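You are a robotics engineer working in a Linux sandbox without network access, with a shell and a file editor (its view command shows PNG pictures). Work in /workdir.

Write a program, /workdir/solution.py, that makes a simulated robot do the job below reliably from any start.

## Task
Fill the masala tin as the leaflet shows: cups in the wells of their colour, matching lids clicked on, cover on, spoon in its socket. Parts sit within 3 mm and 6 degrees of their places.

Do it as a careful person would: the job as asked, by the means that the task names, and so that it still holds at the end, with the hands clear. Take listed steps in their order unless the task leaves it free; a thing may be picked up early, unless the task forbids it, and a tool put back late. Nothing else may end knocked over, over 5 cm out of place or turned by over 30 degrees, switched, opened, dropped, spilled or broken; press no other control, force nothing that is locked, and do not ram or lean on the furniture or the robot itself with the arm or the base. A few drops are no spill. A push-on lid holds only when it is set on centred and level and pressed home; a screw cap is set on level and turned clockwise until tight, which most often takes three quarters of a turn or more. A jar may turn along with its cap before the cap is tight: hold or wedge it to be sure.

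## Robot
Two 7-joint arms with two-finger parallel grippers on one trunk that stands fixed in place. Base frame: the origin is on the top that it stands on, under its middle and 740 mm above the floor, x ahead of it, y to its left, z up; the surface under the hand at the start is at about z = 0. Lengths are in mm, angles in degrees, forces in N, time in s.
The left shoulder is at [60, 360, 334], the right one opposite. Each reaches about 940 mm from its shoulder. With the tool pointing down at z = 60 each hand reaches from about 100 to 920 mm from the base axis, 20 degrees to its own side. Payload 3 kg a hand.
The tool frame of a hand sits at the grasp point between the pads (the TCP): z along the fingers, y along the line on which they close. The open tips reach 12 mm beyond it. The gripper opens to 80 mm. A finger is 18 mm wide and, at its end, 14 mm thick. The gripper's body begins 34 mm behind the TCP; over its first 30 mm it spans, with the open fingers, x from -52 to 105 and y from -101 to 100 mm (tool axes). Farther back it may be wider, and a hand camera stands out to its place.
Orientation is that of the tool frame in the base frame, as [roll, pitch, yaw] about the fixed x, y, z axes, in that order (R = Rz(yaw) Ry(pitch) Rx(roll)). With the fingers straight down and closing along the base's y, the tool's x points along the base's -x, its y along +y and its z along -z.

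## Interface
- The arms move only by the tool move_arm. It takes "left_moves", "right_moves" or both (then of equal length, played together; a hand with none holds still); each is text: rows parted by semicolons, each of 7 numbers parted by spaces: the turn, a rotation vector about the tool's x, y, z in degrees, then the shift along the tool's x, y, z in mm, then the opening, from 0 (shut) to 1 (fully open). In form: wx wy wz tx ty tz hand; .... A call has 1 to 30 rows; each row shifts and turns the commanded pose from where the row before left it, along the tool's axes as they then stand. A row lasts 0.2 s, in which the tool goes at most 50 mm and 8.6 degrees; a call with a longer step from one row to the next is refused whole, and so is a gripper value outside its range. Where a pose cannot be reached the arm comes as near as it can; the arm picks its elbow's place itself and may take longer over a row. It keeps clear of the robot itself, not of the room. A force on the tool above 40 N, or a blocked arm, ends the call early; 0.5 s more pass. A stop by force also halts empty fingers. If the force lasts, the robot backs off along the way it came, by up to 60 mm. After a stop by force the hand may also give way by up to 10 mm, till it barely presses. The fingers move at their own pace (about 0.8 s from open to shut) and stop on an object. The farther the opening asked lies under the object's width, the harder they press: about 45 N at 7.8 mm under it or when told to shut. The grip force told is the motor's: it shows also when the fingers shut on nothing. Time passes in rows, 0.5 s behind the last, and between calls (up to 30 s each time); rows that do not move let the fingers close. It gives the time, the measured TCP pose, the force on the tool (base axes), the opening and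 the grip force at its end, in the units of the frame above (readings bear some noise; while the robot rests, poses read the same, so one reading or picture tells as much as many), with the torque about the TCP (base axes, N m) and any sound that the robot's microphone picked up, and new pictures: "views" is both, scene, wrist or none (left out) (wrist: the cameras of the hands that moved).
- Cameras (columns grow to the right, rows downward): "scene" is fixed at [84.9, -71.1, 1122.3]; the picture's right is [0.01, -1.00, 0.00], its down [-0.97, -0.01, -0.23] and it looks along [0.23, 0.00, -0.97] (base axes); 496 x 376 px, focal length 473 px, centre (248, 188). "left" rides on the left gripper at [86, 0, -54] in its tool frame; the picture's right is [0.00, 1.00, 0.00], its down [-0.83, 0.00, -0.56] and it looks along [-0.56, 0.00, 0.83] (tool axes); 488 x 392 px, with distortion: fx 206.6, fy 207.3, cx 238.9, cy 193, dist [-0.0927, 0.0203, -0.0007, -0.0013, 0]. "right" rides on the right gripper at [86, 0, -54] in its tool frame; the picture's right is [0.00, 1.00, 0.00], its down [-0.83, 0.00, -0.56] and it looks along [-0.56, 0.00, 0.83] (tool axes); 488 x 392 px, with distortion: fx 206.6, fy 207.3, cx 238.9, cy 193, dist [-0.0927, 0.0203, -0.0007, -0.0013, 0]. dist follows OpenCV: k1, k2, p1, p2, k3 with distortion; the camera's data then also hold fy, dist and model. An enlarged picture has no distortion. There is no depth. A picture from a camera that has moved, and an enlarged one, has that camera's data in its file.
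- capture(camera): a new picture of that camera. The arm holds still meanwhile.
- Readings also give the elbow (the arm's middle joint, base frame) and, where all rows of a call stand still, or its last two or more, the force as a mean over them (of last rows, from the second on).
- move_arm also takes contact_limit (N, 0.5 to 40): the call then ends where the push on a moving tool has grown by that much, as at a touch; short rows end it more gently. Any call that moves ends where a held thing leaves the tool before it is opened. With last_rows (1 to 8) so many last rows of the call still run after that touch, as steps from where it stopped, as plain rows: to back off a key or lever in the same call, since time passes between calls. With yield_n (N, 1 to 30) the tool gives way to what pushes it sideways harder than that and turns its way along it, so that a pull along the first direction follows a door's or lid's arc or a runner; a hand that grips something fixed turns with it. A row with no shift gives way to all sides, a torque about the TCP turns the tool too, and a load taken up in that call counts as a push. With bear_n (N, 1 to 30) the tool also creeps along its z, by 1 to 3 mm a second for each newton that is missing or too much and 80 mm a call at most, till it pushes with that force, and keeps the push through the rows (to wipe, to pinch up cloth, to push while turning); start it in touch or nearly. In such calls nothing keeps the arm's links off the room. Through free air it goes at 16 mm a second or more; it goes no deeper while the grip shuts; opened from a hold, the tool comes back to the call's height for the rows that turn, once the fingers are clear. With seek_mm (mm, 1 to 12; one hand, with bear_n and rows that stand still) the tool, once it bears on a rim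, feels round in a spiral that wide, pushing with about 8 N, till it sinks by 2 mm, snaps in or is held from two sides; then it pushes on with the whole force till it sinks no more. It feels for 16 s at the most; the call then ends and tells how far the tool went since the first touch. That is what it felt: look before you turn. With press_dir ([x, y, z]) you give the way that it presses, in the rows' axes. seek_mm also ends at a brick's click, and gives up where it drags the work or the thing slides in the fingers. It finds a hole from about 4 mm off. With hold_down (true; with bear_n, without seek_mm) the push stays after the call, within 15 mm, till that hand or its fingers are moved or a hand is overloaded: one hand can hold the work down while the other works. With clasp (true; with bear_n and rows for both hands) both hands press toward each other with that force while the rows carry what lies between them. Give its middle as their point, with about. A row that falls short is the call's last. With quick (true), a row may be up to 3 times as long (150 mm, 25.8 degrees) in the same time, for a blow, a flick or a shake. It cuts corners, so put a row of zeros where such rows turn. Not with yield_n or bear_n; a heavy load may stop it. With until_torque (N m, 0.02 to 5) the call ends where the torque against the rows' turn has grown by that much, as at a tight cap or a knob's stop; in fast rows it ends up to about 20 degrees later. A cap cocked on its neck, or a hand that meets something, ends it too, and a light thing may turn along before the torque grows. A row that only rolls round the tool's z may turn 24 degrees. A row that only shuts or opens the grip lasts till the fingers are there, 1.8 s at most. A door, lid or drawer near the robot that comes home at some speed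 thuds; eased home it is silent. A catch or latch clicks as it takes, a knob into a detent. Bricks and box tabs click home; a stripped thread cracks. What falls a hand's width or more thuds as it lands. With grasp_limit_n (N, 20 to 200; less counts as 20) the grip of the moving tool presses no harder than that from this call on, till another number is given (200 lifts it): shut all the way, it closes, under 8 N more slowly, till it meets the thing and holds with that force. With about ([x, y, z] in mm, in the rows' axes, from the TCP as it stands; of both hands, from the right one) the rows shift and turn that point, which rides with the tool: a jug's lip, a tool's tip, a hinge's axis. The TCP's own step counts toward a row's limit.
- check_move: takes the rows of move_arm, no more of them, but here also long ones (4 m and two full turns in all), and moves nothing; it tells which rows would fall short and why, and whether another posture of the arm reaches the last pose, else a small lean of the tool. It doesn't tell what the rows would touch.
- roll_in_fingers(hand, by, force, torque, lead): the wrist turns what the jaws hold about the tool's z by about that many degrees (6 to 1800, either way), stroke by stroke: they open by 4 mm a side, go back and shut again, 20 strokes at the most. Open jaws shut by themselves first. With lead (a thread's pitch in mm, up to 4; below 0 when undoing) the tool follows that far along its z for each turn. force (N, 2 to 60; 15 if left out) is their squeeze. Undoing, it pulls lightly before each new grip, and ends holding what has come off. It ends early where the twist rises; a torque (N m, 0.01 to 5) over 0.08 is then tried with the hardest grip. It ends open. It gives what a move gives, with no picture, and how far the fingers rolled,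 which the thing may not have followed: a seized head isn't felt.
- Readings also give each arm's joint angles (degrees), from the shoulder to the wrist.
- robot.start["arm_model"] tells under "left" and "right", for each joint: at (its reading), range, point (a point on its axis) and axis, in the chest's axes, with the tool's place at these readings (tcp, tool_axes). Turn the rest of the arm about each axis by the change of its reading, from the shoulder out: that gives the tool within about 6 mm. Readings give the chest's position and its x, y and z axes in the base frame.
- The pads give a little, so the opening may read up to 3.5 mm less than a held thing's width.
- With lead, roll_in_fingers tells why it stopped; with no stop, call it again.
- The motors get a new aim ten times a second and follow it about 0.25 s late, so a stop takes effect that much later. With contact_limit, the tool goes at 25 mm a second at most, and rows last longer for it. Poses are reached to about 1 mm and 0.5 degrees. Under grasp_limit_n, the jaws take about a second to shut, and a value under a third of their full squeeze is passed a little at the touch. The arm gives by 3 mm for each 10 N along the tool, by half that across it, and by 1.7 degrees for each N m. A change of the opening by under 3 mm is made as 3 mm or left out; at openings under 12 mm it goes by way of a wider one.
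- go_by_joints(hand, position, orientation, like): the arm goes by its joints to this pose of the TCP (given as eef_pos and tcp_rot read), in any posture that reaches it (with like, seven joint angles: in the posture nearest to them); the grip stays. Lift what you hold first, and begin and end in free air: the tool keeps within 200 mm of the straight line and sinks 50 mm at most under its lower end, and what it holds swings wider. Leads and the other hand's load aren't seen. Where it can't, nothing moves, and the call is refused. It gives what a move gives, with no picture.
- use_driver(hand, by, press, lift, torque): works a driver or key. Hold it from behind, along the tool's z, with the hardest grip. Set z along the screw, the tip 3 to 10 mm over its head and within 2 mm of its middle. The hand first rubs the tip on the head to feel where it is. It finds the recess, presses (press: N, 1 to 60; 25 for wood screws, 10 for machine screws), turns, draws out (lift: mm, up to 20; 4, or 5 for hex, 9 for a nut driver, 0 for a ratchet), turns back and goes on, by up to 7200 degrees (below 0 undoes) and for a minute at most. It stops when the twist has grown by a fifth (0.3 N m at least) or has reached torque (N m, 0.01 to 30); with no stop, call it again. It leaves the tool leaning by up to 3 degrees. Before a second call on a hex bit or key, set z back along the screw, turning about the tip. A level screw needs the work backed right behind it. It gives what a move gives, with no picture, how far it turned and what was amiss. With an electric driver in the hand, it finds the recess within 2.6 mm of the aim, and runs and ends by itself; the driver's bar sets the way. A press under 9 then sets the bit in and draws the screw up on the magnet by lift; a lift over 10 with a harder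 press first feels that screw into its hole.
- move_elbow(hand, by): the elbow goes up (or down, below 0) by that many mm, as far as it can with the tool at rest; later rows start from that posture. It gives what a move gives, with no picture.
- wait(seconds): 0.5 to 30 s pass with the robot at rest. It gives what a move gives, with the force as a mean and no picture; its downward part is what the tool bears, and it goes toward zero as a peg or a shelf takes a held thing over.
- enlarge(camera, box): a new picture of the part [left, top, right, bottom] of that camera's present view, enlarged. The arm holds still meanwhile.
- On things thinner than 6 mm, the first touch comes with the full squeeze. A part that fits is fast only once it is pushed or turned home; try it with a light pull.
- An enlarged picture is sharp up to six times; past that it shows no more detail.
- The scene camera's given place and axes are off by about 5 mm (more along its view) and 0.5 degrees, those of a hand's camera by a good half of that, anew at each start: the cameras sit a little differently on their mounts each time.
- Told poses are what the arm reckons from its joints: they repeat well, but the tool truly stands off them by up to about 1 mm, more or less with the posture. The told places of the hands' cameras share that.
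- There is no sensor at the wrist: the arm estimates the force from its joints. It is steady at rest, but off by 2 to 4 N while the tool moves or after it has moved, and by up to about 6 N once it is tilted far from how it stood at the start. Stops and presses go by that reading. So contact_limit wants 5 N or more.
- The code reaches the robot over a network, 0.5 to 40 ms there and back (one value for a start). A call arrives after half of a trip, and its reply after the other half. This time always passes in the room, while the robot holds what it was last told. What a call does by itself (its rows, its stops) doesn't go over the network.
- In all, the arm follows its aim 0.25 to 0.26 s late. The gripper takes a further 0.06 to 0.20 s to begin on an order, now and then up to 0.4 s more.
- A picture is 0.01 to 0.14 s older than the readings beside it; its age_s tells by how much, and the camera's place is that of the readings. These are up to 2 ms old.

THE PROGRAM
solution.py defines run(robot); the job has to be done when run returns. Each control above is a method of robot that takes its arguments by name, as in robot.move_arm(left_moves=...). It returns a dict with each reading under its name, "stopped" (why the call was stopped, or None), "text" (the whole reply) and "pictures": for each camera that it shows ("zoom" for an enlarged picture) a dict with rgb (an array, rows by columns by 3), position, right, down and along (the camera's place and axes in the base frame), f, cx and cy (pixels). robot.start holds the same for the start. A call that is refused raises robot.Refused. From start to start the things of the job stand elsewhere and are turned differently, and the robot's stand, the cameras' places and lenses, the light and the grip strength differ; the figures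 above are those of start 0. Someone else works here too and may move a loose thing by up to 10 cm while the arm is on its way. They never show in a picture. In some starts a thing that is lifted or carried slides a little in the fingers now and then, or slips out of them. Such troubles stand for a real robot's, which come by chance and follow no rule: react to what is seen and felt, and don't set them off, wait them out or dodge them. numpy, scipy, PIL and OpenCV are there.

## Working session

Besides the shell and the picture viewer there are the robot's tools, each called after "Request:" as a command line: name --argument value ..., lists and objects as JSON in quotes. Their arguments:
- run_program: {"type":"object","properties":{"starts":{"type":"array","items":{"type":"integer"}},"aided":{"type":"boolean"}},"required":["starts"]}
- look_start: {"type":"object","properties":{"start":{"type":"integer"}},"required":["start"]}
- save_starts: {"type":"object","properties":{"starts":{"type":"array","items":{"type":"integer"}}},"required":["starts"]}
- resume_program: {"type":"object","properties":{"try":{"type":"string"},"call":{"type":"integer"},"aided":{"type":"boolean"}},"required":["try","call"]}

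Start 0 reads:
t: 0.0
left_eef_pos: [511.2, 136.6, 310.6]
left_tcp_rot: [180.0, 0.0, -179.9]
left_contact_force: [0.0, 0.0, 0.0]
left_moment: [0.0, 0.0, 0.0]
left_gripper_width: 80.2
left_gripper_force: 0.2
left_joint angles: [13.8, -6.2, 12.2, 129.0, 1.6, 57.1, 25.2]
left_elbow: [99.8, 331.9, 656.9]
right_eef_pos: [566.9, -240.4, 255.3]
right_tcp_rot: [180.0, 0.0, 180.0]
right_contact_force: [0.0, 0.0, 0.0]
right_moment: [0.0, 0.0, 0.0]
right_gripper_width: 80.2
right_gripper_force: 0.1
right_joint angles: [8.4, 0.8, 4.9, 129.6, -0.1, 49.5, 13.4]
right_elbow: [145.0, -340.0, 649.0]
chest position: [-0.0, -0.1, 334.1]
chest axes: [[1.0, 0.0, 0.0], [0.0, 1.0, 0.0], [0.0, 0.0, 1.0]]
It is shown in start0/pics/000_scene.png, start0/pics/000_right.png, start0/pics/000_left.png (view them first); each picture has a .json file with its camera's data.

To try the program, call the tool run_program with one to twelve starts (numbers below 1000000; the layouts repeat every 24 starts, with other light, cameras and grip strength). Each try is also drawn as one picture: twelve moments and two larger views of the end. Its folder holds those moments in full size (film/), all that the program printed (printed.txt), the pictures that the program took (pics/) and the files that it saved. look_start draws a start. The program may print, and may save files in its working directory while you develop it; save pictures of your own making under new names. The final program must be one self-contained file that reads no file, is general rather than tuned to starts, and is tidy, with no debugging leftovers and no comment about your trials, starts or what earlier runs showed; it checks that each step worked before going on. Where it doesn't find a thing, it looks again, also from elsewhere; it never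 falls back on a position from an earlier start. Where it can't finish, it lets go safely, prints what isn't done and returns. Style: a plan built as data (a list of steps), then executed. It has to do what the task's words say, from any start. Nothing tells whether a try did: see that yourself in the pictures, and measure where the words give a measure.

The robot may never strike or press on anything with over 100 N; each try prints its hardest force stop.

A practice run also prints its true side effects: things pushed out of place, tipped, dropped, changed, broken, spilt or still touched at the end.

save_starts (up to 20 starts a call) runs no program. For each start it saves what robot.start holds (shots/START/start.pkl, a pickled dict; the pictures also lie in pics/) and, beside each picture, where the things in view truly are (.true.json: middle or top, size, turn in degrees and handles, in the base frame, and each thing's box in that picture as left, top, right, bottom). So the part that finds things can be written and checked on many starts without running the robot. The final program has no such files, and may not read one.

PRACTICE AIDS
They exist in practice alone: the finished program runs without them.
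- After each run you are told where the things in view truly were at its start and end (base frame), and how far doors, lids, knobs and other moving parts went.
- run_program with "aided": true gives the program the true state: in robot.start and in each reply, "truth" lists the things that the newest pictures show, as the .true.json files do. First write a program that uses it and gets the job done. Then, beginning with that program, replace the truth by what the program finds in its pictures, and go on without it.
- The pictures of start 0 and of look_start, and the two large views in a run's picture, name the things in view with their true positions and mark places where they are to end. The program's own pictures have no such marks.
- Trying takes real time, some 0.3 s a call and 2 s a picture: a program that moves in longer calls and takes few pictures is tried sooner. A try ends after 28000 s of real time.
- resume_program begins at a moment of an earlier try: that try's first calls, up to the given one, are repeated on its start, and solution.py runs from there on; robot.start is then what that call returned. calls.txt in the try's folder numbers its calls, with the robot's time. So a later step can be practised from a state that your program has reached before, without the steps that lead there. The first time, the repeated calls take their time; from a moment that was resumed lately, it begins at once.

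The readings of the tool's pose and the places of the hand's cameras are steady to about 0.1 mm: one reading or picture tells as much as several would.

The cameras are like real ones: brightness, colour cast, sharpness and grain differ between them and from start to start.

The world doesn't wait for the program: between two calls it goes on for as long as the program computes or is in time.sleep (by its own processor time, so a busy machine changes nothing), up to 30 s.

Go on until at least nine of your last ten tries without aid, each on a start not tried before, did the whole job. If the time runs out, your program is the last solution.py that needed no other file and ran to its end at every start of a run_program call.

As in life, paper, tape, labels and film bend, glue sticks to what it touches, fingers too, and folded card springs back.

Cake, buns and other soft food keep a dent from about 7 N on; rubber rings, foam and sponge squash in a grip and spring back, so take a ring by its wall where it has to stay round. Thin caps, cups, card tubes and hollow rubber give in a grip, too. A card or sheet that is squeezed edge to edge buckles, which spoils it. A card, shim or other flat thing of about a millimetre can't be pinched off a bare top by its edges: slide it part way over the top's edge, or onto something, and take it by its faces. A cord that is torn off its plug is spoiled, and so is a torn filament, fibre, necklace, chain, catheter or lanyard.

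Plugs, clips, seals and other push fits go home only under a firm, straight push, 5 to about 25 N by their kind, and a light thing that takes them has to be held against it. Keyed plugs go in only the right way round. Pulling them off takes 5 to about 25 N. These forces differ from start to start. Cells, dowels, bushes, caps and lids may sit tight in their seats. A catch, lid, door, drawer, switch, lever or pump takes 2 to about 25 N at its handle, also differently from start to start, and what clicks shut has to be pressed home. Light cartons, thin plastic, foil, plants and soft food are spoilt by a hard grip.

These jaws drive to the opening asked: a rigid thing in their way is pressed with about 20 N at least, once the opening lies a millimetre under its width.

```bash
cd /workdir; ls -laR . | head -50; for f in start0/pics/*.json; do echo $f; cat $f; echo; done; nproc; free -g; python3 -c "import cv2, scipy, numpy; print(cv2.__version__, scipy.__version__, numpy.__version__)"
```

```text
.:
total 16
drwxr-xr-x  4 agent agent 4096 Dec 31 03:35 .
drwxr-xr-x 22 root  root  4096 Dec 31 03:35 ..
drwxr-xr-x  2 agent agent 4096 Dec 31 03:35 pics
drwxr-xr-x  3 agent agent 4096 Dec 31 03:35 start0

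./pics:
total 8
drwxr-xr-x 2 agent agent 4096 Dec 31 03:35 .
drwxr-xr-x 4 agent agent 4096 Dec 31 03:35 ..

./start0:
total 12
drwxr-xr-x 3 agent agent 4096 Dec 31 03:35 .
drwxr-xr-x 4 agent agent 4096 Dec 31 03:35 ..
drwxr-xr-x 2 agent agent 4096 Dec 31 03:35 pics

./start0/pics:
total 904
drwxr-xr-x 2 agent agent   4096 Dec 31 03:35 .
drwxr-xr-x 3 agent agent   4096 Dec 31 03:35 ..
-rw-r--r-- 1 agent agent    271 Jan  1  1970 000_left.json
-rw-r--r-- 1 agent agent 299265 Jan  1  1970 000_left.png
-rw-r--r-- 1 agent agent    275 Jan  1  1970 000_right.json
-rw-r--r-- 1 agent agent 303293 Jan  1  1970 000_right.png
-rw-r--r-- 1 agent agent    193 Jan  1  1970 000_scene.json
-rw-r--r-- 1 agent agent 290849 Jan  1  1970 000_scene.png
start0/pics/000_left.json
{"position": [425.3, 135.9, 364.2], "right": [-0.0013, 1.0, -0.0008], "down": [0.827, 0.0015, 0.5621], "along": [0.5621, 0.0001, -0.827], "f": 206.6, "cx": 238.9, "cy": 193.0, "fy": 207.3, "dist": [-0.0927, 0.0203, -0.0007, -0.0013, 0], "model": "radial", "age_s": 0.052}
start0/pics/000_right.json
{"position": [480.4, -240.3, 309.8], "right": [-0.0004, 1.0, -0.0009], "down": [0.8265, 0.0009, 0.5628], "along": [0.5628, -0.0006, -0.8265], "f": 206.6, "cx": 238.9, "cy": 193.0, "fy": 207.3, "dist": [-0.0927, 0.0203, -0.0007, -0.0013, 0], "model": "radial", "age_s": 0.056}
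start0/pics/000_scene.json
{"position": [84.9, -71.1, 1122.3], "right": [0.0116, -0.9999, 0.0], "down": [-0.9736, -0.0113, -0.228], "along": [0.228, 0.0026, -0.9737], "f": 473.0, "cx": 248.0, "cy": 188.0, "age_s": 0.085}
2
               total        used        free      shared  buff/cache   available
Mem:               3           0           3           0           0           3
Swap:              0           0           0
4.12.0 1.16.1 2.3.5
```

View /workdir/start0/pics/000_scene.png

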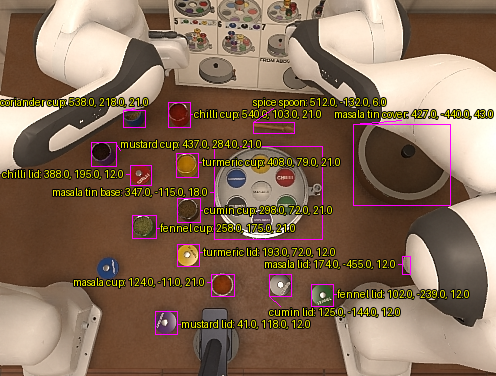

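View /workdir/start0/pics/000_right.png

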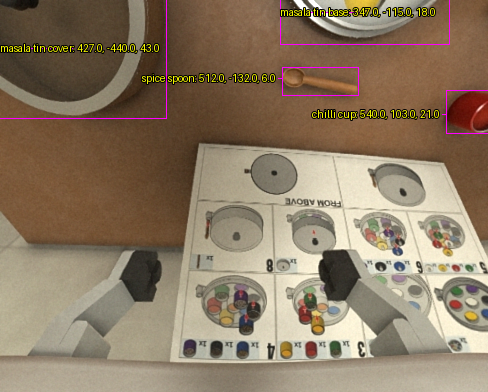

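View /workdir/start0/pics/000_left.png

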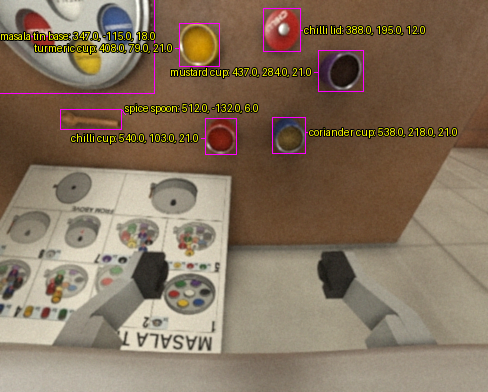

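Request:
save_starts --starts '[0,1,2,3,4,5,6,7,8,9,10,11]'

```text
shots/0: start.pkl, pics/000_scene.true.json, pics/000_right.true.json, pics/000_left.true.json
shots/1: start.pkl, pics/000_scene.true.json, pics/000_right.true.json, pics/000_left.true.json
shots/2: start.pkl, pics/000_scene.true.json, pics/000_right.true.json, pics/000_left.true.json
shots/3: start.pkl, pics/000_scene.true.json, pics/000_right.true.json, pics/000_left.true.json
shots/4: start.pkl, pics/000_scene.true.json, pics/000_right.true.json, pics/000_left.true.json
shots/5: start.pkl, pics/000_scene.true.json, pics/000_right.true.json, pics/000_left.true.json
shots/6: start.pkl, pics/000_scene.true.json, pics/000_right.true.json, pics/000_left.true.json
shots/7: start.pkl, pics/000_scene.true.json, pics/000_right.true.json, pics/000_left.true.json
shots/8: start.pkl, pics/000_scene.true.json, pics/000_right.true.json, pics/000_left.true.json
shots/9: start.pkl, pics/000_scene.true.json, pics/000_right.true.json, pics/000_left.true.json
shots/10: start.pkl, pics/000_scene.true.json, pics/000_right.true.json, pics/000_left.true.json
shots/11: start.pkl, pics/000_scene.true.json, pics/000_right.true.json, pics/000_left.true.json
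```

Request:
look_start --start 1

```text
t: 0.0
left_eef_pos: [517.5, 428.4, 259.9]
left_tcp_rot: [-180.0, 0.0, 180.0]
left_contact_force: [0.0, 0.0, 0.0]
left_moment: [0.0, 0.0, 0.0]
left_gripper_width: 80.0
left_gripper_force: 0.0
left_joint angles: [-9.3, -9.0, 0.8, 140.4, 0.1, 48.6, -8.6]
left_elbow: [92.2, 363.9, 658.9]
right_eef_pos: [484.9, -2.9, 318.8]
right_tcp_rot: [-179.9, 0.0, 180.0]
right_contact_force: [0.0, 0.0, 0.0]
right_moment: [0.0, 0.0, 0.0]
right_gripper_width: 80.0
right_gripper_force: 0.1
right_joint angles: [35.2, 2.0, 4.9, 118.1, -0.3, 59.9, 40.2]
right_elbow: [132.1, -301.1, 647.1]
chest position: [0.0, 0.1, 333.9]
chest axes: [[1.0, 0.0, 0.0], [0.0, 1.0, 0.0], [0.0, 0.0, 1.0]]
pictures: runs/002_start1/pics/000_scene.png, runs/002_start1/pics/000_right.png, runs/002_start1/pics/000_left.png
```

```bash
cd /workdir; ls -R shots/0 runs; for f in shots/0/pics/*.true.json; do echo $f; cat $f; echo; done; python3 -c "
import pickle
d=pickle.load(open('shots/0/start.pkl','rb'))
for k,v in d.items():
    if k=='pictures':
        for c,p in v.items(): print(c,{a:(b.shape if a=='rgb' else b) for a,b in p.items()})
    else: print(k,repr(v))
"
```

```text
runs:
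002_start1

runs/002_start1:
pics

runs/002_start1/pics:
000_left.json
000_left.png
000_right.json
000_right.png
000_scene.json
000_scene.png

shots/0:
pics
start.pkl

shots/0/pics:
000_left.json
000_left.png
000_left.true.json
000_right.json
000_right.png
000_right.true.json
000_scene.json
000_scene.png
000_scene.true.json
shots/0/pics/000_left.true.json
{"time_s": 0.0, "things": [{"name": "masala tin base", "centre": [347.0, -115.0, 18.0], "size": [257.0, 228.0, 36.0], "yaw": -89.0, "tilt": 0, "foot_top_z": [0.0, 36.0], "box": [-21, -16, 154, 93]}, {"name": "masala cup", "centre": [124.0, -11.0, 21.0], "size": [49.0, 49.0, 42.0], "yaw": -156.0, "tilt": 0, "foot_top_z": [0.0, 42.0]}, {"name": "turmeric cup", "centre": [408.0, 79.0, 21.0], "size": [49.0, 49.0, 42.0], "yaw": -172.0, "tilt": 0, "foot_top_z": [0.0, 42.0], "box": [179, 23, 219, 66]}, {"name": "chilli cup", "centre": [540.0, 103.0, 21.0], "size": [49.0, 49.0, 42.0], "yaw": 28.0, "tilt": 0, "foot_top_z": [0.0, 42.0], "box": [205, 118, 236, 154]}, {"name": "fennel cup", "centre": [258.0, 175.0, 21.0], "size": [49.0, 49.0, 42.0], "yaw": 157.0, "tilt": 0, "foot_top_z": [0.0, 42.0]}, {"name": "mustard cup", "centre": [437.0, 284.0, 21.0], "size": [49.0, 49.0, 42.0], "yaw": 46.0, "tilt": 0, "foot_top_z": [0.0, 42.0], "box": [318, 50, 363, 91]}, {"name": "cumin cup", "centre": [298.0, 72.0, 21.0], "size": [49.0, 49.0, 42.0], "yaw": 27.0, "tilt": 0, "foot_top_z": [0.0, 42.0]}, {"name": "coriander cup", "centre": [538.0, 218.0, 21.0], "size": [49.0, 49.0, 42.0], "yaw": 107.0, "tilt": 0, "foot_top_z": [0.0, 42.0], "box": [272, 117, 305, 153]}, {"name": "masala tin cover", "centre": [427.0, -440.0, 43.0], "size": [225.0, 225.0, 86.0], "yaw": 14.0, "tilt": 0, "foot_top_z": [0.0, 86.0]}, {"name": "spice spoon", "centre":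 [512.0, -132.0, 6.0], "size": [12.0, 23.0, 105.0], "yaw": -171.0, "tilt": 90, "foot_top_z": [0.0, 12.0], "box": [60, 109, 121, 129]}, {"name": "masala lid", "centre": [174.0, -455.0, 12.0], "size": [50.0, 50.0, 24.0], "yaw": -9.0, "tilt": 0, "foot_top_z": [0.0, 24.0]}, {"name": "turmeric lid", "centre": [193.0, 72.0, 12.0], "size": [50.0, 50.0, 24.0], "yaw": 36.0, "tilt": 0, "foot_top_z": [0.0, 24.0]}, {"name": "chilli lid", "centre": [388.0, 195.0, 12.0], "size": [50.0, 50.0, 24.0], "yaw": -50.0, "tilt": 0, "foot_top_z": [0.0, 24.0], "box": [263, 8, 300, 51]}, {"name": "fennel lid", "centre": [102.0, -239.0, 12.0], "size": [50.0, 50.0, 24.0], "yaw": -69.0, "tilt": 0, "foot_top_z": [0.0, 24.0]}, {"name": "mustard lid", "centre": [41.0, 118.0, 12.0], "size": [50.0, 50.0, 24.0], "yaw": 159.0, "tilt": 0, "foot_top_z": [0.0, 24.0]}, {"name": "cumin lid", "centre": [125.0, -144.0, 12.0], "size": [50.0, 50.0, 24.0], "yaw": -35.0, "tilt": 0, "foot_top_z": [0.0, 24.0]}]}
shots/0/pics/000_right.true.json
{"time_s": 0.0, "things": [{"name": "masala tin base", "centre": [347.0, -115.0, 18.0], "size": [257.0, 228.0, 36.0], "yaw": -89.0, "tilt": 0, "foot_top_z": [0.0, 36.0], "box": [280, -17, 449, 44]}, {"name": "masala cup", "centre": [124.0, -11.0, 21.0], "size": [49.0, 49.0, 42.0], "yaw": -156.0, "tilt": 0, "foot_top_z": [0.0, 42.0]}, {"name": "turmeric cup", "centre": [408.0, 79.0, 21.0], "size": [49.0, 49.0, 42.0], "yaw": -172.0, "tilt": 0, "foot_top_z": [0.0, 42.0]}, {"name": "chilli cup", "centre": [540.0, 103.0, 21.0], "size": [49.0, 49.0, 42.0], "yaw": 28.0, "tilt": 0, "foot_top_z": [0.0, 42.0], "box": [446, 90, 492, 133]}, {"name": "fennel cup", "centre": [258.0, 175.0, 21.0], "size": [49.0, 49.0, 42.0], "yaw": 157.0, "tilt": 0, "foot_top_z": [0.0, 42.0]}, {"name": "mustard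 cup", "centre": [437.0, 284.0, 21.0], "size": [49.0, 49.0, 42.0], "yaw": 46.0, "tilt": 0, "foot_top_z": [0.0, 42.0]}, {"name": "cumin cup", "centre": [298.0, 72.0, 21.0], "size": [49.0, 49.0, 42.0], "yaw": 27.0, "tilt": 0, "foot_top_z": [0.0, 42.0]}, {"name": "coriander cup", "centre": [538.0, 218.0, 21.0], "size": [49.0, 49.0, 42.0], "yaw": 107.0, "tilt": 0, "foot_top_z": [0.0, 42.0]}, {"name": "masala tin cover", "centre": [427.0, -440.0, 43.0], "size": [225.0, 225.0, 86.0], "yaw": 14.0, "tilt": 0, "foot_top_z": [0.0, 86.0], "box": [-21, -16, 166, 118]}, {"name": "spice spoon", "centre": [512.0, -132.0, 6.0], "size": [12.0, 23.0, 105.0], "yaw": -171.0, "tilt": 90, "foot_top_z": [0.0, 12.0], "box": [282, 67, 358, 95]}, {"name": "masala lid", "centre": [174.0, -455.0, 12.0], "size": [50.0, 50.0, 24.0], "yaw": -9.0, "tilt": 0, "foot_top_z": [0.0, 24.0]}, {"name": "turmeric lid", "centre": [193.0, 72.0, 12.0], "size": [50.0, 50.0, 24.0], "yaw": 36.0, "tilt": 0, "foot_top_z": [0.0, 24.0]}, {"name": "chilli lid", "centre": [388.0, 195.0, 12.0], "size": [50.0, 50.0, 24.0], "yaw": -50.0, "tilt": 0, "foot_top_z": [0.0, 24.0]}, {"name": "fennel lid", "centre": [102.0, -239.0, 12.0], "size": [50.0, 50.0, 24.0], "yaw": -69.0, "tilt": 0, "foot_top_z": [0.0, 24.0]}, {"name": "mustard lid", "centre": [41.0, 118.0, 12.0], "size": [50.0, 50.0, 24.0], "yaw": 159.0, "tilt": 0, "foot_top_z": [0.0, 24.0]}, {"name": "cumin lid", "centre": [125.0, -144.0, 12.0], "size": [50.0, 50.0, 24.0], "yaw": -35.0, "tilt": 0, "foot_top_z": [0.0, 24.0]}]}
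shots/0/pics/000_scene.true.json
{"time_s": 0.0, "things": [{"name": "masala tin base", "centre": [347.0, -115.0, 18.0], "size": [257.0, 228.0, 36.0], "yaw": -89.0, "tilt": 0, "foot_top_z": [0.0, 36.0], "box": [214, 146, 322, 239]}, {"name": "masala cup", "centre": [124.0, -11.0, 21.0], "size": [49.0, 49.0, 42.0], "yaw": -156.0, "tilt": 0, "foot_top_z": [0.0, 42.0], "box": [211, 274, 234, 296]}, {"name": "turmeric cup", "centre": [408.0, 79.0, 21.0], "size": [49.0, 49.0, 42.0], "yaw": -172.0, "tilt": 0, "foot_top_z": [0.0, 42.0], "box": [176, 153, 198, 177]}, {"name": "chilli cup", "centre": [540.0, 103.0, 21.0], "size": [49.0, 49.0, 42.0], "yaw": 28.0, "tilt": 0, "foot_top_z": [0.0, 42.0], "box": [168, 102, 190, 127]}, {"name": "fennel cup", "centre": [258.0, 175.0, 21.0], "size": [49.0, 49.0, 42.0], "yaw": 157.0, "tilt": 0, "foot_top_z": [0.0, 42.0], "box": [132, 215, 156, 238]}, {"name": "mustard cup", "centre": [437.0, 284.0, 21.0], "size": [49.0, 49.0, 42.0], "yaw": 46.0, "tilt": 0, "foot_top_z": [0.0, 42.0], "box": [91, 142, 116, 166]}, {"name": "cumin cup", "centre": [298.0, 72.0, 21.0], "size": [49.0, 49.0, 42.0], "yaw": 27.0, "tilt": 0, "foot_top_z": [0.0, 42.0], "box": [177, 198, 200, 222]}, {"name": "coriander cup", "centre": [538.0, 218.0, 21.0], "size": [49.0, 49.0, 42.0], "yaw": 107.0, "tilt": 0, "foot_top_z": [0.0, 42.0], "box": [123, 110, 145, 127]}, {"name": "masala tin cover", "centre": [427.0, -440.0, 43.0], "size": [225.0, 225.0, 86.0], "yaw": 14.0, "tilt": 0, "foot_top_z": [0.0, 86.0], "box": [353, 124, 450, 205]}, {"name": "spice spoon", "centre": [512.0, -132.0, 6.0], "size": [12.0, 23.0, 105.0], "yaw": -171.0, "tilt": 90, "foot_top_z": [0.0, 12.0], "box": [253, 122, 294, 133]}, {"name": "masala lid", "centre": [174.0, -455.0, 12.0], "size": [50.0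, 50.0, 24.0], "yaw": -9.0, "tilt": 0, "foot_top_z": [0.0, 24.0], "box": [402, 256, 410, 274]}, {"name": "turmeric lid", "centre": [193.0, 72.0, 12.0], "size": [50.0, 50.0, 24.0], "yaw": 36.0, "tilt": 0, "foot_top_z": [0.0, 24.0], "box": [177, 244, 199, 266]}, {"name": "chilli lid", "centre": [388.0, 195.0, 12.0], "size": [50.0, 50.0, 24.0], "yaw": -50.0, "tilt": 0, "foot_top_z": [0.0, 24.0], "box": [130, 165, 151, 185]}, {"name": "fennel lid", "centre": [102.0, -239.0, 12.0], "size": [50.0, 50.0, 24.0], "yaw": -69.0, "tilt": 0, "foot_top_z": [0.0, 24.0], "box": [311, 284, 333, 306]}, {"name": "mustard lid", "centre": [41.0, 118.0, 12.0], "size": [50.0, 50.0, 24.0], "yaw": 159.0, "tilt": 0, "foot_top_z": [0.0, 24.0], "box": [155, 311, 177, 334]}, {"name": "cumin lid", "centre": [125.0, -144.0, 12.0], "size": [50.0, 50.0, 24.0], "yaw": -35.0, "tilt": 0, "foot_top_z": [0.0, 24.0], "box": [269, 274, 291, 296]}]}
stopped None
text 't: 0.0\nleft_eef_pos: [511.2, 136.6, 310.6]\nleft_tcp_rot: [180.0, 0.0, -179.9]\nleft_contact_force: [0.0, 0.0, 0.0]\nleft_moment: [0.0, 0.0, 0.0]\nleft_gripper_width: 80.2\nleft_gripper_force: 0.2\nleft_joint angles: [13.8, -6.2, 12.2, 129.0, 1.6, 57.1, 25.2]\nleft_elbow: [99.8, 331.9, 656.9]\nright_eef_pos: [566.9, -240.4, 255.3]\nright_tcp_rot: [180.0, 0.0, 180.0]\nright_contact_force: [0.0, 0.0, 0.0]\nright_moment: [0.0, 0.0, 0.0]\nright_gripper_width: 80.2\nright_gripper_force: 0.1\nright_joint angles: [8.4, 0.8, 4.9, 129.6, -0.1, 49.5, 13.4]\nright_elbow: [145.0, -340.0, 649.0]\nchest position: [-0.0, -0.1, 334.1]\nchest axes: [[1.0, 0.0, 0.0], [0.0, 1.0, 0.0], [0.0, 0.0, 1.0]]'
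t 0.0
left_eef_pos [511.2, 136.6, 310.6]
left_tcp_rot [180.0, 0.0, -179.9]
left_contact_force [0.0, 0.0, 0.0]
left_moment [0.0, 0.0, 0.0]
left_gripper_width 80.2
left_gripper_force 0.2
left_joint angles [13.8, -6.2, 12.2, 129.0, 1.6, 57.1, 25.2]
left_elbow [99.8, 331.9, 656.9]
right_eef_pos [566.9, -240.4, 255.3]
right_tcp_rot [180.0, 0.0, 180.0]
right_contact_force [0.0, 0.0, 0.0]
right_moment [0.0, 0.0, 0.0]
right_gripper_width 80.2
right_gripper_force 0.1
right_joint angles [8.4, 0.8, 4.9, 129.6, -0.1, 49.5, 13.4]
right_elbow [145.0, -340.0, 649.0]
chest position [-0.0, -0.1, 334.1]
chest axes [[1.0, 0.0, 0.0], [0.0, 1.0, 0.0], [0.0, 0.0, 1.0]]
scene {'position': array([  84.9,  -71.1, 1122.3]), 'right': array([ 0.0116, -0.9999,  0.    ]), 'down': array([-0.9736, -0.0113, -0.228 ]), 'along': array([ 0.228 ,  0.0026, -0.9737]), 'f': 473.0, 'cx': 248.0, 'cy': 188.0, 'age_s': 0.085, 'rgb': (376, 496, 3)}
right {'position': array([ 480.4, -240.3,  309.8]), 'right': array([-4.e-04,  1.e+00, -9.e-04]), 'down': array([0.8265, 0.0009, 0.5628]), 'along': array([ 5.628e-01, -6.000e-04, -8.265e-01]), 'f': 206.6, 'cx': 238.9, 'cy': 193.0, 'fy': 207.3, 'dist': array([-0.0927,  0.0203, -0.0007, -0.0013,  0.    ]), 'model': 'radial', 'age_s': 0.056, 'rgb': (392, 488, 3)}
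left {'position': array([425.3, 135.9, 364.2]), 'right': array([-1.3e-03,  1.0e+00, -8.0e-04]), 'down': array([0.827 , 0.0015, 0.5621]), 'along': array([ 5.621e-01,  1.000e-04, -8.270e-01]), 'f': 206.6, 'cx': 238.9, 'cy': 193.0, 'fy': 207.3, 'dist': array([-0.0927,  0.0203, -0.0007, -0.0013,  0.    ]), 'model': 'radial', 'age_s': 0.052, 'rgb': (392, 488, 3)}
arm_model {'left': {'at': [13.83, -6.25, 12.25, 129.01, 1.57, 57.14, 25.22], 'range': [[-164.0, 164.0], [-99.0, 99.0], [-164.0, 164.0], [6.0, 174.0], [-164.0, 164.0], [-33.0, 179.0], [-209.0, 119.0]], 'point': [[60.0, 360.0, 0.0], [60.0, 360.0, 0.0], [26.6, 368.2, 314.2], [100.2, 332.1, 322.9], [431.7, 173.9, 183.7], [431.7, 173.9, 183.7], [511.3, 136.6, 76.6]], 'axis': [[0.0, 0.0, -1.0], [0.239, 0.971, 0.0], [0.1057, -0.026, -0.9941], [0.4384, 0.8985, 0.0231], [-0.7601, 0.3569, 0.5431], [0.4251, 0.9052, 0.0001], [0.0004, -0.0003, 1.0]], 'slides': [False, False, False, False, False, False, False], 'tcp': [511.3, 136.6, -23.4], 'tool_axes': [[-1.0, -0.0012, 0.0004], [-0.0012, 1.0, 0.0003], [-0.0004, 0.0003, -1.0]]}, 'right': {'at': [8.35, 0.83, 4.95, 129.64, -0.13, 49.51, 13.36], 'range': [[-164.0, 164.0], [-99.0, 99.0], [-164.0, 164.0], [6.0, 174.0], [-164.0, 164.0], [-33.0, 179.0], [-209.0, 119.0]], 'point': [[60.0, -360.0, 0.0], [60.0, -360.0, 0.0], [64.5, -359.3, 316.0], [144.8, -340.4, 314.8], [481.2, -260.6, 128.3], [481.2, -260.6, 128.3], [566.8, -240.3, 21.4]], 'axis': [[0.0, 0.0, 1.0], [-0.1452, 0.9894, 0.0], [0.0143, 0.0021, 0.9999], [-0.23, 0.9732, 0.0013], [0.7402, 0.1758, -0.649], [-0.2314, 0.9729, -0.0004], [0.0005, -0.0003, -1.0]], 'slides': [False, False, False, False, False, False, False], 'tcp': [566.9, -240.3, -78.6], 'tool_axes': [[-1.0, -0.0003, -0.0005], [-0.0003, 1.0, -0.0003], [0.0005, -0.0003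, -1.0]]}}
```

View /workdir/runs/002_start1/pics/000_scene.png

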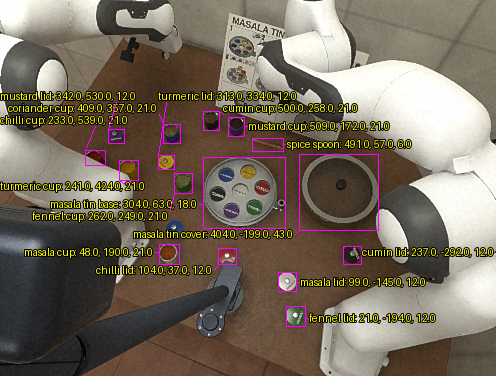

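Request:
save_starts --starts '[12,13,14,15,16,17,18,19,20,21,22,23]'

```text
shots/12: start.pkl, pics/000_scene.true.json, pics/000_right.true.json, pics/000_left.true.json
shots/13: start.pkl, pics/000_scene.true.json, pics/000_right.true.json, pics/000_left.true.json
shots/14: start.pkl, pics/000_scene.true.json, pics/000_right.true.json, pics/000_left.true.json
shots/15: start.pkl, pics/000_scene.true.json, pics/000_right.true.json, pics/000_left.true.json
shots/16: start.pkl, pics/000_scene.true.json, pics/000_right.true.json, pics/000_left.true.json
shots/17: start.pkl, pics/000_scene.true.json, pics/000_right.true.json, pics/000_left.true.json
shots/18: start.pkl, pics/000_scene.true.json, pics/000_right.true.json, pics/000_left.true.json
shots/19: start.pkl, pics/000_scene.true.json, pics/000_right.true.json, pics/000_left.true.json
shots/20: start.pkl, pics/000_scene.true.json, pics/000_right.true.json, pics/000_left.true.json
shots/21: start.pkl, pics/000_scene.true.json, pics/000_right.true.json, pics/000_left.true.json
shots/22: start.pkl, pics/000_scene.true.json, pics/000_right.true.json, pics/000_left.true.json
shots/23: start.pkl, pics/000_scene.true.json, pics/000_right.true.json, pics/000_left.true.json
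```

```bash
mkdir -p /workdir/dev /workdir/v; cd /workdir; cat > dev/mont.py <<'E'
import pickle, numpy as np, cv2, sys
def load(s): return pickle.load(open(f'/workdir/shots/{s}/start.pkl','rb'))
def mont(ims, cols):
    h=max(i.shape[0] for i in ims); w=max(i.shape[1] for i in ims)
    rows=(len(ims)+cols-1)//cols
    M=np.zeros((rows*h,cols*w,3),np.uint8)
    for k,i in enumerate(ims):
        M[(k//cols)*h:(k//cols)*h+i.shape[0],(k%cols)*w:(k%cols)*w+i.shape[1]]=i
    return M
def save(name,rgb): cv2.imwrite(f'/workdir/v/{name}.png',rgb[...,::-1])
if __name__=='__main__':
    for g in range(2):
        ims=[]
        for s in range(g*6,g*6+6):
            im=load(s)['pictures']['scene']['rgb'].copy()
            cv2.putText(im,str(s),(5,20),0,0.7,(255,255,0),2); ims.append(im)
        save(f'scenes{g}',mont(ims,3))
E
python3 dev/mont.py
```

```text
(no output)
```

```bash
cd /workdir; cat > dev/m2.py <<'E'
from mont import *
import json
for g in range(4):
    ims=[]
    for s in range(g*6,g*6+6):
        im=load(s)['pictures']['scene']['rgb'].copy()
        cv2.putText(im,str(s),(5,20),0,0.7,(255,255,0),2); ims.append(im)
    save(f'scenes{g}',mont(ims,3))
for s in range(24):
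    d=load(s); T={}
    for c in ['scene','left','right']:
        for t in json.load(open(f'/workdir/shots/{s}/pics/000_{c}.true.json'))['things']: T[t['name']]=t
    p=d['pictures']['scene']
    print(s,'cam',p['position'],p['along'],p['f'],p['rgb'].shape,'L',d['left_eef_pos'],'R',d['right_eef_pos'],d['chest position'], d['pictures']['left']['f'],d['pictures']['left']['rgb'].shape)
    print('   ',len(T),'; '.join(f"{n.replace('masala tin ','')} {t['centre'][0]:.0f},{t['centre'][1]:.0f},{t['centre'][2]:.0f}"+(f" yaw{t['yaw']:.0f} {t['size']}" if 'tin' in n or 'spoon' in n or n=='masala cup' or n=='masala lid' else '') for n,t in T.items()))
E
cd dev; python3 m2.py
```

```text
0 cam [  84.9  -71.1 1122.3] [ 0.228   0.0026 -0.9737] 473.0 (376, 496, 3) L [511.2, 136.6, 310.6] R [566.9, -240.4, 255.3] [-0.0, -0.1, 334.1] 206.6 (392, 488, 3)
    16 base 347,-115,18 yaw-89 [257.0, 228.0, 36.0]; masala cup 124,-11,21 yaw-156 [49.0, 49.0, 42.0]; turmeric cup 408,79,21; chilli cup 540,103,21; fennel cup 258,175,21; mustard cup 437,284,21; cumin cup 298,72,21; coriander cup 538,218,21; cover 427,-440,43 yaw14 [225.0, 225.0, 86.0]; spice spoon 512,-132,6 yaw-171 [12.0, 23.0, 105.0]; masala lid 174,-455,12 yaw-9 [50.0, 50.0, 24.0]; turmeric lid 193,72,12; chilli lid 388,195,12; fennel lid 102,-239,12; mustard lid 41,118,12; cumin lid 125,-144,12
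1 cam [-115.  -114.1 1086.9] [ 0.3704  0.1462 -0.9173] 383.0 (376, 496, 3) L [517.5, 428.4, 259.9] R [484.9, -2.9, 318.8] [0.0, 0.1, 333.9] 206.6 (392, 488, 3)
    16 base 304,63,18 yaw-90 [257.0, 228.0, 36.0]; masala cup 48,190,21 yaw140 [49.0, 49.0, 42.0]; turmeric cup 241,424,21; chilli cup 233,539,21; fennel cup 262,249,21; mustard cup 509,172,21; cumin cup 500,258,21; coriander cup 409,357,21; cover 404,-199,43 yaw-92 [225.0, 225.0, 86.0]; spice spoon 491,57,6 yaw-161 [12.0, 23.0, 105.0]; masala lid 99,-145,12 yaw-23 [50.0, 50.0, 24.0]; turmeric lid 313,334,12; chilli lid 104,37,12; fennel lid 21,-194,12; mustard lid 342,530,12; cumin lid 237,-292,12
2 cam [ -13.5   51.1 1118. ] [ 0.314  -0.1416 -0.9388] 449.3 (376, 496, 3) L [569.0, 42.2, 306.3] R [461.4, -481.2, 323.6] [0.0, -0.1, 333.9] 206.6 (392, 488, 3)
    16 base 306,-226,18 yaw-83 [257.0, 228.0, 36.0]; masala cup 405,168,21 yaw-110 [49.0, 49.0, 42.0]; turmeric cup 365,4,21; chilli cup 364,253,21; fennel cup 510,-64,21; mustard cup 125,12,21; cumin cup 454,26,21; coriander cup 540,87,21; cover 427,-556,43 yaw177 [225.0, 225.0, 86.0]; spice spoon 512,-195,6 yaw-153 [12.0, 23.0, 105.0]; masala lid 493,-330,12 yaw115 [50.0, 50.0, 24.0]; turmeric lid 189,168,12; chilli lid 225,-29,12; mustard lid 224,282,12; cumin lid 232,-555,12; coriander lid 211,78,12
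3 cam [ 114.5  -81.9 1127.6] [ 0.1196  0.1984 -0.9728] 437.8 (376, 496, 3) L [404.7, 513.6, 303.0] R [648.3, -7.0, 339.6] [0.0, 0.0, 334.0] 206.6 (392, 488, 3)
    16 base 350,96,18 yaw-90 [257.0, 228.0, 36.0]; masala cup 622,402,21 yaw-160 [49.0, 49.0, 42.0]; turmeric cup 436,506,21; chilli cup 293,424,21; fennel cup 298,350,21; mustard cup 198,453,21; cumin cup 509,301,21; coriander cup 539,407,21; cover 475,-179,43 yaw5 [225.0, 225.0, 86.0]; spice spoon 510,118,6 yaw-156 [12.0, 23.0, 105.0]; masala lid 119,106,12 yaw167 [50.0, 50.0, 24.0]; turmeric lid 398,334,12; chilli lid 168,255,12; fennel lid 197,-236,12; mustard lid 350,496,12; cumin lid 221,-134,12
4 cam [-99.4 -21.5 889.7] [ 0.4232 -0.1502 -0.8935] 206.3 (376, 496, 3) L [541.6, 211.5, 244.2] R [548.0, -304.8, 265.9] [-0.1, 0.0, 334.1] 206.6 (392, 488, 3)
    16 base 350,-204,18 yaw-90 [257.0, 228.0, 36.0]; masala cup 437,122,21 yaw1 [49.0, 49.0, 42.0]; turmeric cup 498,42,21; chilli cup 605,217,21; fennel cup 127,-2,21; mustard cup 259,7,21; cumin cup 400,25,21; coriander cup 225,149,21; cover 443,-527,43 yaw89 [225.0, 225.0, 86.0]; spice spoon 517,-196,6 yaw-166 [12.0, 23.0, 105.0]; turmeric lid 485,227,12; chilli lid 328,263,12; mustard lid 525,-63,12; cumin lid 127,-228,12; coriander lid 154,-87,12; leaflet 679,-158,133
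5 cam [-139.5  -69.3 1159.1] [ 0.3848  0.1548 -0.9099] 498.8 (376, 496, 3) L [435.7, 438.8, 244.4] R [568.1, 89.8, 320.0] [0.2, 0.1, 334.0] 206.6 (392, 488, 3)
    16 base 344,97,18 yaw-90 [257.0, 228.0, 36.0]; masala cup 554,447,21 yaw-94 [49.0, 49.0, 42.0]; turmeric cup 118,121,21; chilli cup 287,281,21; fennel cup 458,480,21; mustard cup 463,560,21; cumin cup 509,344,21; cover 429,-240,43 yaw-161 [225.0, 225.0, 86.0]; spice spoon 506,68,6 yaw-172 [12.0, 23.0, 105.0]; masala lid 115,-187,12 yaw59 [50.0, 50.0, 24.0]; turmeric lid 315,434,12; fennel lid 195,-352,12; mustard lid 290,541,12; cumin lid 92,11,12; coriander lid 377,303,12; leaflet 711,129,133
6 cam [  57.4   80.5 1127.8] [ 0.1915 -0.0733 -0.9788] 337.4 (376, 496, 3) L [588.2, 287.0, 308.7] R [659.9, -213.6, 310.8] [0.0, 0.0, 333.9] 206.6 (392, 488, 3)
    16 base 363,-78,18 yaw-87 [257.0, 228.0, 36.0]; masala cup 160,102,21 yaw137 [49.0, 49.0, 42.0]; turmeric cup 413,309,21; chilli cup 481,156,21; fennel cup 173,-63,21; mustard cup 600,175,21; cumin cup 396,125,21; coriander cup 374,234,21; cover 443,-353,43 yaw-96 [225.0, 225.0, 86.0]; spice spoon 540,-138,6 yaw180 [12.0, 23.0, 105.0]; masala lid 200,-284,12 yaw-37 [50.0, 50.0, 24.0]; turmeric lid 344,387,12; chilli lid 168,244,12; fennel lid 205,-407,12; mustard lid 541,52,12; cumin lid 148,-151,12
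7 cam [ 111.4   67.8 1153.2] [ 0.1086 -0.0475 -0.993 ] 337.3 (376, 496, 3) L [640.9, 200.4, 248.1] R [503.0, -245.0, 274.3] [0.0, 0.1, 333.9] 206.6 (392, 488, 3)
    16 base 250,-93,18 yaw-176 [257.0, 228.0, 36.0]; masala cup 377,81,21 yaw-110 [49.0, 49.0, 42.0]; turmeric cup 516,133,21; chilli cup 123,210,21; fennel cup 228,314,21; mustard cup 455,271,21; cumin cup 547,32,21; coriander cup 363,360,21; cover 442,-370,43 yaw-167 [225.0, 225.0, 86.0]; spice spoon 530,-85,6 yaw-159 [12.0, 23.0, 105.0]; masala lid 257,-289,12 yaw-106 [50.0, 50.0, 24.0]; turmeric lid 420,172,12; chilli lid 189,116,12; fennel lid 205,-501,12; mustard lid 436,-44,12; cumin lid 450,-166,12
8 cam [  28.1  -77.9 1237.6] [ 0.1954 -0.0314 -0.9802] 401.5 (376, 496, 3) L [615.9, -1.2, 270.7] R [439.5, -515.7, 270.1] [-0.1, -0.1, 334.0] 206.6 (392, 488, 3)
    16 base 350,-204,18 yaw-90 [257.0, 228.0, 36.0]; masala cup 364,117,21 yaw0 [49.0, 49.0, 42.0]; turmeric cup 105,115,21; chilli cup 542,140,21; fennel cup 565,-74,21; mustard cup 403,285,21; cumin cup 267,-5,21; coriander cup 445,162,21; cover 462,-564,43 yaw69 [225.0, 225.0, 86.0]; spice spoon 549,-248,6 yaw175 [12.0, 23.0, 105.0]; masala lid 123,-187,12 yaw-120 [50.0, 50.0, 24.0]; turmeric lid 198,197,12; chilli lid 117,-89,12; fennel lid 257,-410,12; mustard lid 409,-9,12; cumin lid 235,-552,12
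9 cam [-77.7 261.1 992.2] [ 0.4025 -0.3437 -0.8484] 420.8 (376, 496, 3) L [559.5, 124.2, 342.1] R [488.6, -273.9, 298.0] [0.1, -0.1, 334.0] 206.6 (392, 488, 3)
    16 base 355,-235,18 yaw-90 [257.0, 228.0, 36.0]; masala cup 518,1,21 yaw-86 [49.0, 49.0, 42.0]; turmeric cup 165,-161,21; chilli cup 439,146,21; fennel cup 409,-28,21; mustard cup 105,216,21; cumin cup 603,149,21; coriander cup 299,246,21; cover 478,-559,43 yaw169 [225.0, 225.0, 86.0]; spice spoon 510,-247,6 yaw-163 [12.0, 23.0, 105.0]; masala lid 242,-529,12 yaw97 [50.0, 50.0, 24.0]; turmeric lid 482,235,12; chilli lid 260,119,12; fennel lid 229,-421,12; mustard lid 286,-16,12; cumin lid 87,-171,12
10 cam [-123.9  -94.9 1141.9] [ 0.3519 -0.0312 -0.9355] 419.4 (376, 496, 3) L [484.6, -5.4, 306.9] R [468.8, -481.0, 302.0] [0.1, 0.1, 334.0] 206.6 (392, 488, 3)
    16 base 367,-202,18 yaw-91 [257.0, 228.0, 36.0]; masala cup 459,0,21 yaw149 [49.0, 49.0, 42.0]; turmeric cup 174,-149,21; chilli cup 301,-12,21; fennel cup 135,81,21; mustard cup 450,109,21; cumin cup 338,78,21; coriander cup 249,130,21; cover 465,-556,43 yaw-94 [225.0, 225.0, 86.0]; spice spoon 526,-131,6 yaw-145 [12.0, 23.0, 105.0]; turmeric lid 437,230,12; chilli lid 122,-248,12; mustard lid 225,218,12; cumin lid 417,-387,12; coriander lid 81,-112,12; leaflet 698,-196,133
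11 cam [ -53.4    7.9 1207.5] [ 0.3201  0.1376 -0.9373] 516.5 (376, 496, 3) L [362.0, 549.2, 285.0] R [642.4, 52.6, 243.1] [0.1, 0.0, 334.0] 206.6 (392, 488, 3)
    16 base 350,95,18 yaw-90 [257.0, 228.0, 36.0]; masala cup 278,292,21 yaw15 [49.0, 49.0, 42.0]; turmeric cup 177,-3,21; fennel cup 359,365,21; mustard cup 501,361,21; cumin cup 443,449,21; coriander cup 394,270,21; cover 492,-282,43 yaw76 [225.0, 225.0, 86.0]; spice spoon 506,133,6 yaw-164 [12.0, 23.0, 105.0]; masala lid 555,-1,12 yaw134 [50.0, 50.0, 24.0]; turmeric lid 541,471,12; chilli lid 419,576,12; fennel lid 270,-177,12; mustard lid 568,276,12; cumin lid 142,-101,12; coriander lid 243,458,12
12 cam [ -59.2   51.8 1197.3] [ 0.2727  0.0413 -0.9612] 419.2 (376, 496, 3) L [497.7, 451.0, 280.1] R [641.9, -30.3, 247.5] [-0.1, 0.2, 334.0] 206.6 (392, 488, 3)
    16 base 352,41,18 yaw-90 [257.0, 228.0, 36.0]; masala cup 242,456,21 yaw-26 [49.0, 49.0, 42.0]; turmeric cup 489,250,21; chilli cup 390,512,21; fennel cup 522,165,21; mustard cup 524,454,21; cumin cup 242,336,21; coriander cup 490,357,21; cover 496,-304,43 yaw15 [225.0, 225.0, 86.0]; spice spoon 535,40,6 yaw177 [12.0, 23.0, 105.0]; masala lid 247,-198,12 yaw57 [50.0, 50.0, 24.0]; turmeric lid 251,220,12; chilli lid 148,-67,12; fennel lid 142,-251,12; mustard lid 356,313,12; cumin lid 163,-164,12
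13 cam [-111.8  -31.  1108.5] [ 0.3914 -0.0287 -0.9198] 486.8 (376, 496, 3) L [482.2, 187.5, 332.3] R [519.8, -155.5, 341.1] [-0.0, 0.0, 334.0] 206.6 (392, 488, 3)
    16 base 339,-109,18 yaw-90 [257.0, 228.0, 36.0]; masala cup 274,203,21 yaw-110 [49.0, 49.0, 42.0]; turmeric cup 167,177,21; chilli cup 555,274,21; fennel cup 427,68,21; mustard cup 522,68,21; cumin cup 558,189,21; coriander cup 343,98,21; cover 330,-436,43 yaw-93 [225.0, 225.0, 86.0]; spice spoon 494,-60,6 yaw-174 [12.0, 23.0, 105.0]; masala lid 125,-30,12 yaw-1 [50.0, 50.0, 24.0]; turmeric lid 417,206,12; chilli lid 96,70,12; mustard lid 270,374,12; cumin lid 120,-159,12; coriander lid 253,73,12
14 cam [-101.    21.7  888.3] [ 0.4044  0.1486 -0.9024] 193.0 (376, 496, 3) L [393.2, 509.7, 253.2] R [552.9, 88.8, 317.1] [-0.1, -0.0, 333.9] 206.6 (392, 488, 3)
    16 base 350,195,18 yaw-90 [257.0, 228.0, 36.0]; masala cup 358,402,21 yaw70 [49.0, 49.0, 42.0]; turmeric cup 575,435,21; chilli cup 494,451,21; fennel cup 260,407,21; mustard cup 414,474,21; cumin cup 171,162,21; coriander cup 521,342,21; cover 416,-112,43 yaw117 [225.0, 225.0, 86.0]; spice spoon 521,176,6 yaw-162 [12.0, 23.0, 105.0]; masala lid 176,74,12 yaw160 [50.0, 50.0, 24.0]; turmeric lid 177,277,12; chilli lid 243,651,12; fennel lid 120,-200,12; mustard lid 380,581,12; cumin lid 151,-90,12
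15 cam [  68.4   55.2 1194.8] [ 0.1495 -0.1078 -0.9829] 316.7 (376, 496, 3) L [556.0, 63.5, 306.8] R [447.8, -403.4, 333.2] [-0.2, 0.2, 334.1] 206.6 (392, 488, 3)
    16 base 344,-176,18 yaw-90 [257.0, 228.0, 36.0]; masala cup 413,27,21 yaw35 [49.0, 49.0, 42.0]; turmeric cup 519,-42,21; chilli cup 140,-64,21; fennel cup 473,202,21; mustard cup 263,40,21; cumin cup 206,121,21; coriander cup 544,31,21; cover 453,-533,43 yaw-104 [225.0, 225.0, 86.0]; spice spoon 515,-315,6 yaw-164 [12.0, 23.0, 105.0]; masala lid 220,-450,12 yaw110 [50.0, 50.0, 24.0]; turmeric lid 291,246,12; chilli lid 124,208,12; fennel lid 167,-540,12; mustard lid 416,288,12; cumin lid 180,-229,12
16 cam [ -34.5  126.7 1243.6] [ 0.2278 -0.0831 -0.9702] 353.0 (376, 496, 3) L [644.8, 188.7, 244.2] R [589.8, -318.8, 253.5] [0.1, 0.1, 334.0] 206.6 (392, 488, 3)
    16 base 359,-147,18 yaw-90 [257.0, 228.0, 36.0]; masala cup 487,113,21 yaw-20 [49.0, 49.0, 42.0]; turmeric cup 208,60,21; chilli cup 614,217,21; fennel cup 469,225,21; mustard cup 551,9,21; cumin cup 387,64,21; coriander cup 376,164,21; cover 525,-482,43 yaw63 [225.0, 225.0, 86.0]; spice spoon 535,-151,6 yaw-155 [12.0, 23.0, 105.0]; masala lid 226,-374,12 yaw-92 [50.0, 50.0, 24.0]; turmeric lid 234,364,12; chilli lid 59,151,12; fennel lid 118,-244,12; mustard lid 254,191,12; cumin lid 149,-74,12
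17 cam [ 126.1  157.9 1171.8] [ 0.2248 -0.0255 -0.9741] 481.1 (376, 496, 3) L [358.9, 467.4, 307.7] R [519.0, 15.0, 294.8] [-0.1, -0.1, 334.1] 206.6 (392, 488, 3)
    16 base 366,84,18 yaw-87 [257.0, 228.0, 36.0]; masala cup 403,377,21 yaw-37 [49.0, 49.0, 42.0]; turmeric cup 226,277,21; chilli cup 223,506,21; fennel cup 431,283,21; mustard cup 558,229,21; cumin cup 544,308,21; coriander cup 308,388,21; cover 442,-250,43 yaw7 [225.0, 225.0, 86.0]; spice spoon 539,112,6 yaw-134 [12.0, 23.0, 105.0]; masala lid 184,-19,12 yaw-171 [50.0, 50.0, 24.0]; turmeric lid 528,426,12; chilli lid 433,453,12; fennel lid 248,-99,12; mustard lid 443,548,12; cumin lid 161,-251,12
18 cam [  87.3   25.1 1173.7] [ 0.1497 -0.0485 -0.9875] 437.0 (376, 496, 3) L [575.3, 346.6, 246.7] R [606.0, -197.0, 266.5] [0.0, 0.0, 334.2] 206.6 (392, 488, 3)
    16 base 359,-141,18 yaw-90 [257.0, 228.0, 36.0]; masala cup 368,160,21 yaw103 [49.0, 49.0, 42.0]; turmeric cup 511,97,21; chilli cup 276,255,21; fennel cup 298,73,21; mustard cup 173,206,21; cumin cup 365,351,21; coriander cup 603,220,21; cover 493,-439,43 yaw-89 [225.0, 225.0, 86.0]; spice spoon 533,-102,6 yaw167 [12.0, 23.0, 105.0]; masala lid 247,-471,12 yaw102 [50.0, 50.0, 24.0]; turmeric lid 286,177,12; chilli lid 195,111,12; fennel lid 80,-109,12; mustard lid 472,238,12; cumin lid 179,-251,12
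19 cam [ 124.8 -758.7  761.9] [ 0.3012  0.6495 -0.6981] 473.1 (376, 496, 3) L [540.7, 398.8, 249.7] R [529.9, -66.5, 260.4] [0.0, -0.1, 334.0] 206.6 (392, 488, 3)
    16 base 341,18,18 yaw-92 [257.0, 228.0, 36.0]; masala cup 425,302,21 yaw-148 [49.0, 49.0, 42.0]; turmeric cup 119,26,21; chilli cup 308,375,21; fennel cup 346,505,21; mustard cup 649,308,21; cumin cup 343,245,21; coriander cup 549,326,21; cover 462,-286,43 yaw-171 [225.0, 225.0, 86.0]; spice spoon 518,43,6 yaw-139 [12.0, 23.0, 105.0]; masala lid 288,-177,12 yaw89 [50.0, 50.0, 24.0]; turmeric lid 521,248,12; chilli lid 155,196,12; fennel lid 165,-225,12; mustard lid 433,408,12; cumin lid 242,-356,12
20 cam [ 139.6  -79.5 1213. ] [ 0.1209  0.0571 -0.991 ] 437.3 (376, 496, 3) L [461.4, 312.6, 337.9] R [694.4, -359.9, 240.9] [-0.0, -0.1, 333.9] 206.6 (392, 488, 3)
    16 base 370,-96,18 yaw-92 [257.0, 228.0, 36.0]; masala cup 535,82,21 yaw-176 [49.0, 49.0, 42.0]; turmeric cup 43,234,21; chilli cup 374,338,21; fennel cup 201,213,21; mustard cup 421,182,21; cumin cup 533,354,21; coriander cup 425,92,21; cover 444,-492,43 yaw-119 [225.0, 225.0, 86.0]; spice spoon 549,-43,6 yaw169 [12.0, 23.0, 105.0]; masala lid 433,-280,12 yaw-97 [50.0, 50.0, 24.0]; turmeric lid 292,208,12; chilli lid 167,-27,12; fennel lid 206,-298,12; mustard lid 183,114,12; cumin lid 135,-162,12
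21 cam [ -74.6   10.3 1184.8] [ 0.2808 -0.0073 -0.9597] 429.5 (376, 496, 3) L [604.9, 279.9, 260.3] R [606.0, -212.1, 252.2] [0.1, -0.1, 333.9] 206.6 (392, 488, 3)
    16 base 337,-54,18 yaw-95 [257.0, 228.0, 36.0]; masala cup 460,402,21 yaw113 [49.0, 49.0, 42.0]; turmeric cup 263,198,21; chilli cup 510,199,21; fennel cup 377,267,21; mustard cup 49,150,21; cumin cup 488,-249,21; coriander cup 508,114,21; cover 474,-429,43 yaw-81 [225.0, 225.0, 86.0]; spice spoon 555,-10,6 yaw-155 [12.0, 23.0, 105.0]; masala lid 295,-257,12 yaw-2 [50.0, 50.0, 24.0]; turmeric lid 248,385,12; chilli lid 143,238,12; fennel lid 140,-246,12; mustard lid 295,306,12; cumin lid 146,-78,12
22 cam [ -25.3  -42.7 1150.7] [ 0.3236 -0.039  -0.9454] 509.8 (376, 496, 3) L [557.4, 51.6, 335.9] R [513.0, -434.7, 261.2] [0.0, -0.0, 333.9] 206.6 (392, 488, 3)
    16 base 343,-175,18 yaw-91 [257.0, 228.0, 36.0]; masala cup 307,288,21 yaw-64 [49.0, 49.0, 42.0]; turmeric cup 571,173,21; chilli cup 121,27,21; fennel cup 456,64,21; mustard cup 88,222,21; cumin cup 503,-42,21; coriander cup 359,47,21; cover 428,-493,43 yaw-15 [225.0, 225.0, 86.0]; spice spoon 550,-167,6 yaw-138 [12.0, 23.0, 105.0]; masala lid 224,-435,12 yaw152 [50.0, 50.0, 24.0]; turmeric lid 169,-161,12; chilli lid 348,166,12; fennel lid 173,-277,12; mustard lid 418,268,12; coriander lid 279,39,12
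23 cam [ -54.    32.5 1189.6] [ 0.251  -0.0753 -0.965 ] 367.2 (376, 496, 3) L [539.5, 46.2, 293.6] R [456.8, -432.9, 301.6] [-0.1, -0.1, 334.0] 206.6 (392, 488, 3)
    16 base 370,-226,18 yaw-89 [257.0, 228.0, 36.0]; masala cup 553,-80,21 yaw22 [49.0, 49.0, 42.0]; turmeric cup 566,62,21; chilli cup 129,193,21; fennel cup 330,-33,21; mustard cup 435,-10,21; cumin cup 445,286,21; coriander cup 445,81,21; cover 479,-579,43 yaw-174 [225.0, 225.0, 86.0]; spice spoon 532,-291,6 yaw-143 [12.0, 23.0, 105.0]; masala lid 179,-324,12 yaw-55 [50.0, 50.0, 24.0]; turmeric lid 279,111,12; chilli lid 180,0,12; fennel lid 273,-525,12; mustard lid 449,164,12; cumin lid 270,-431,12
```

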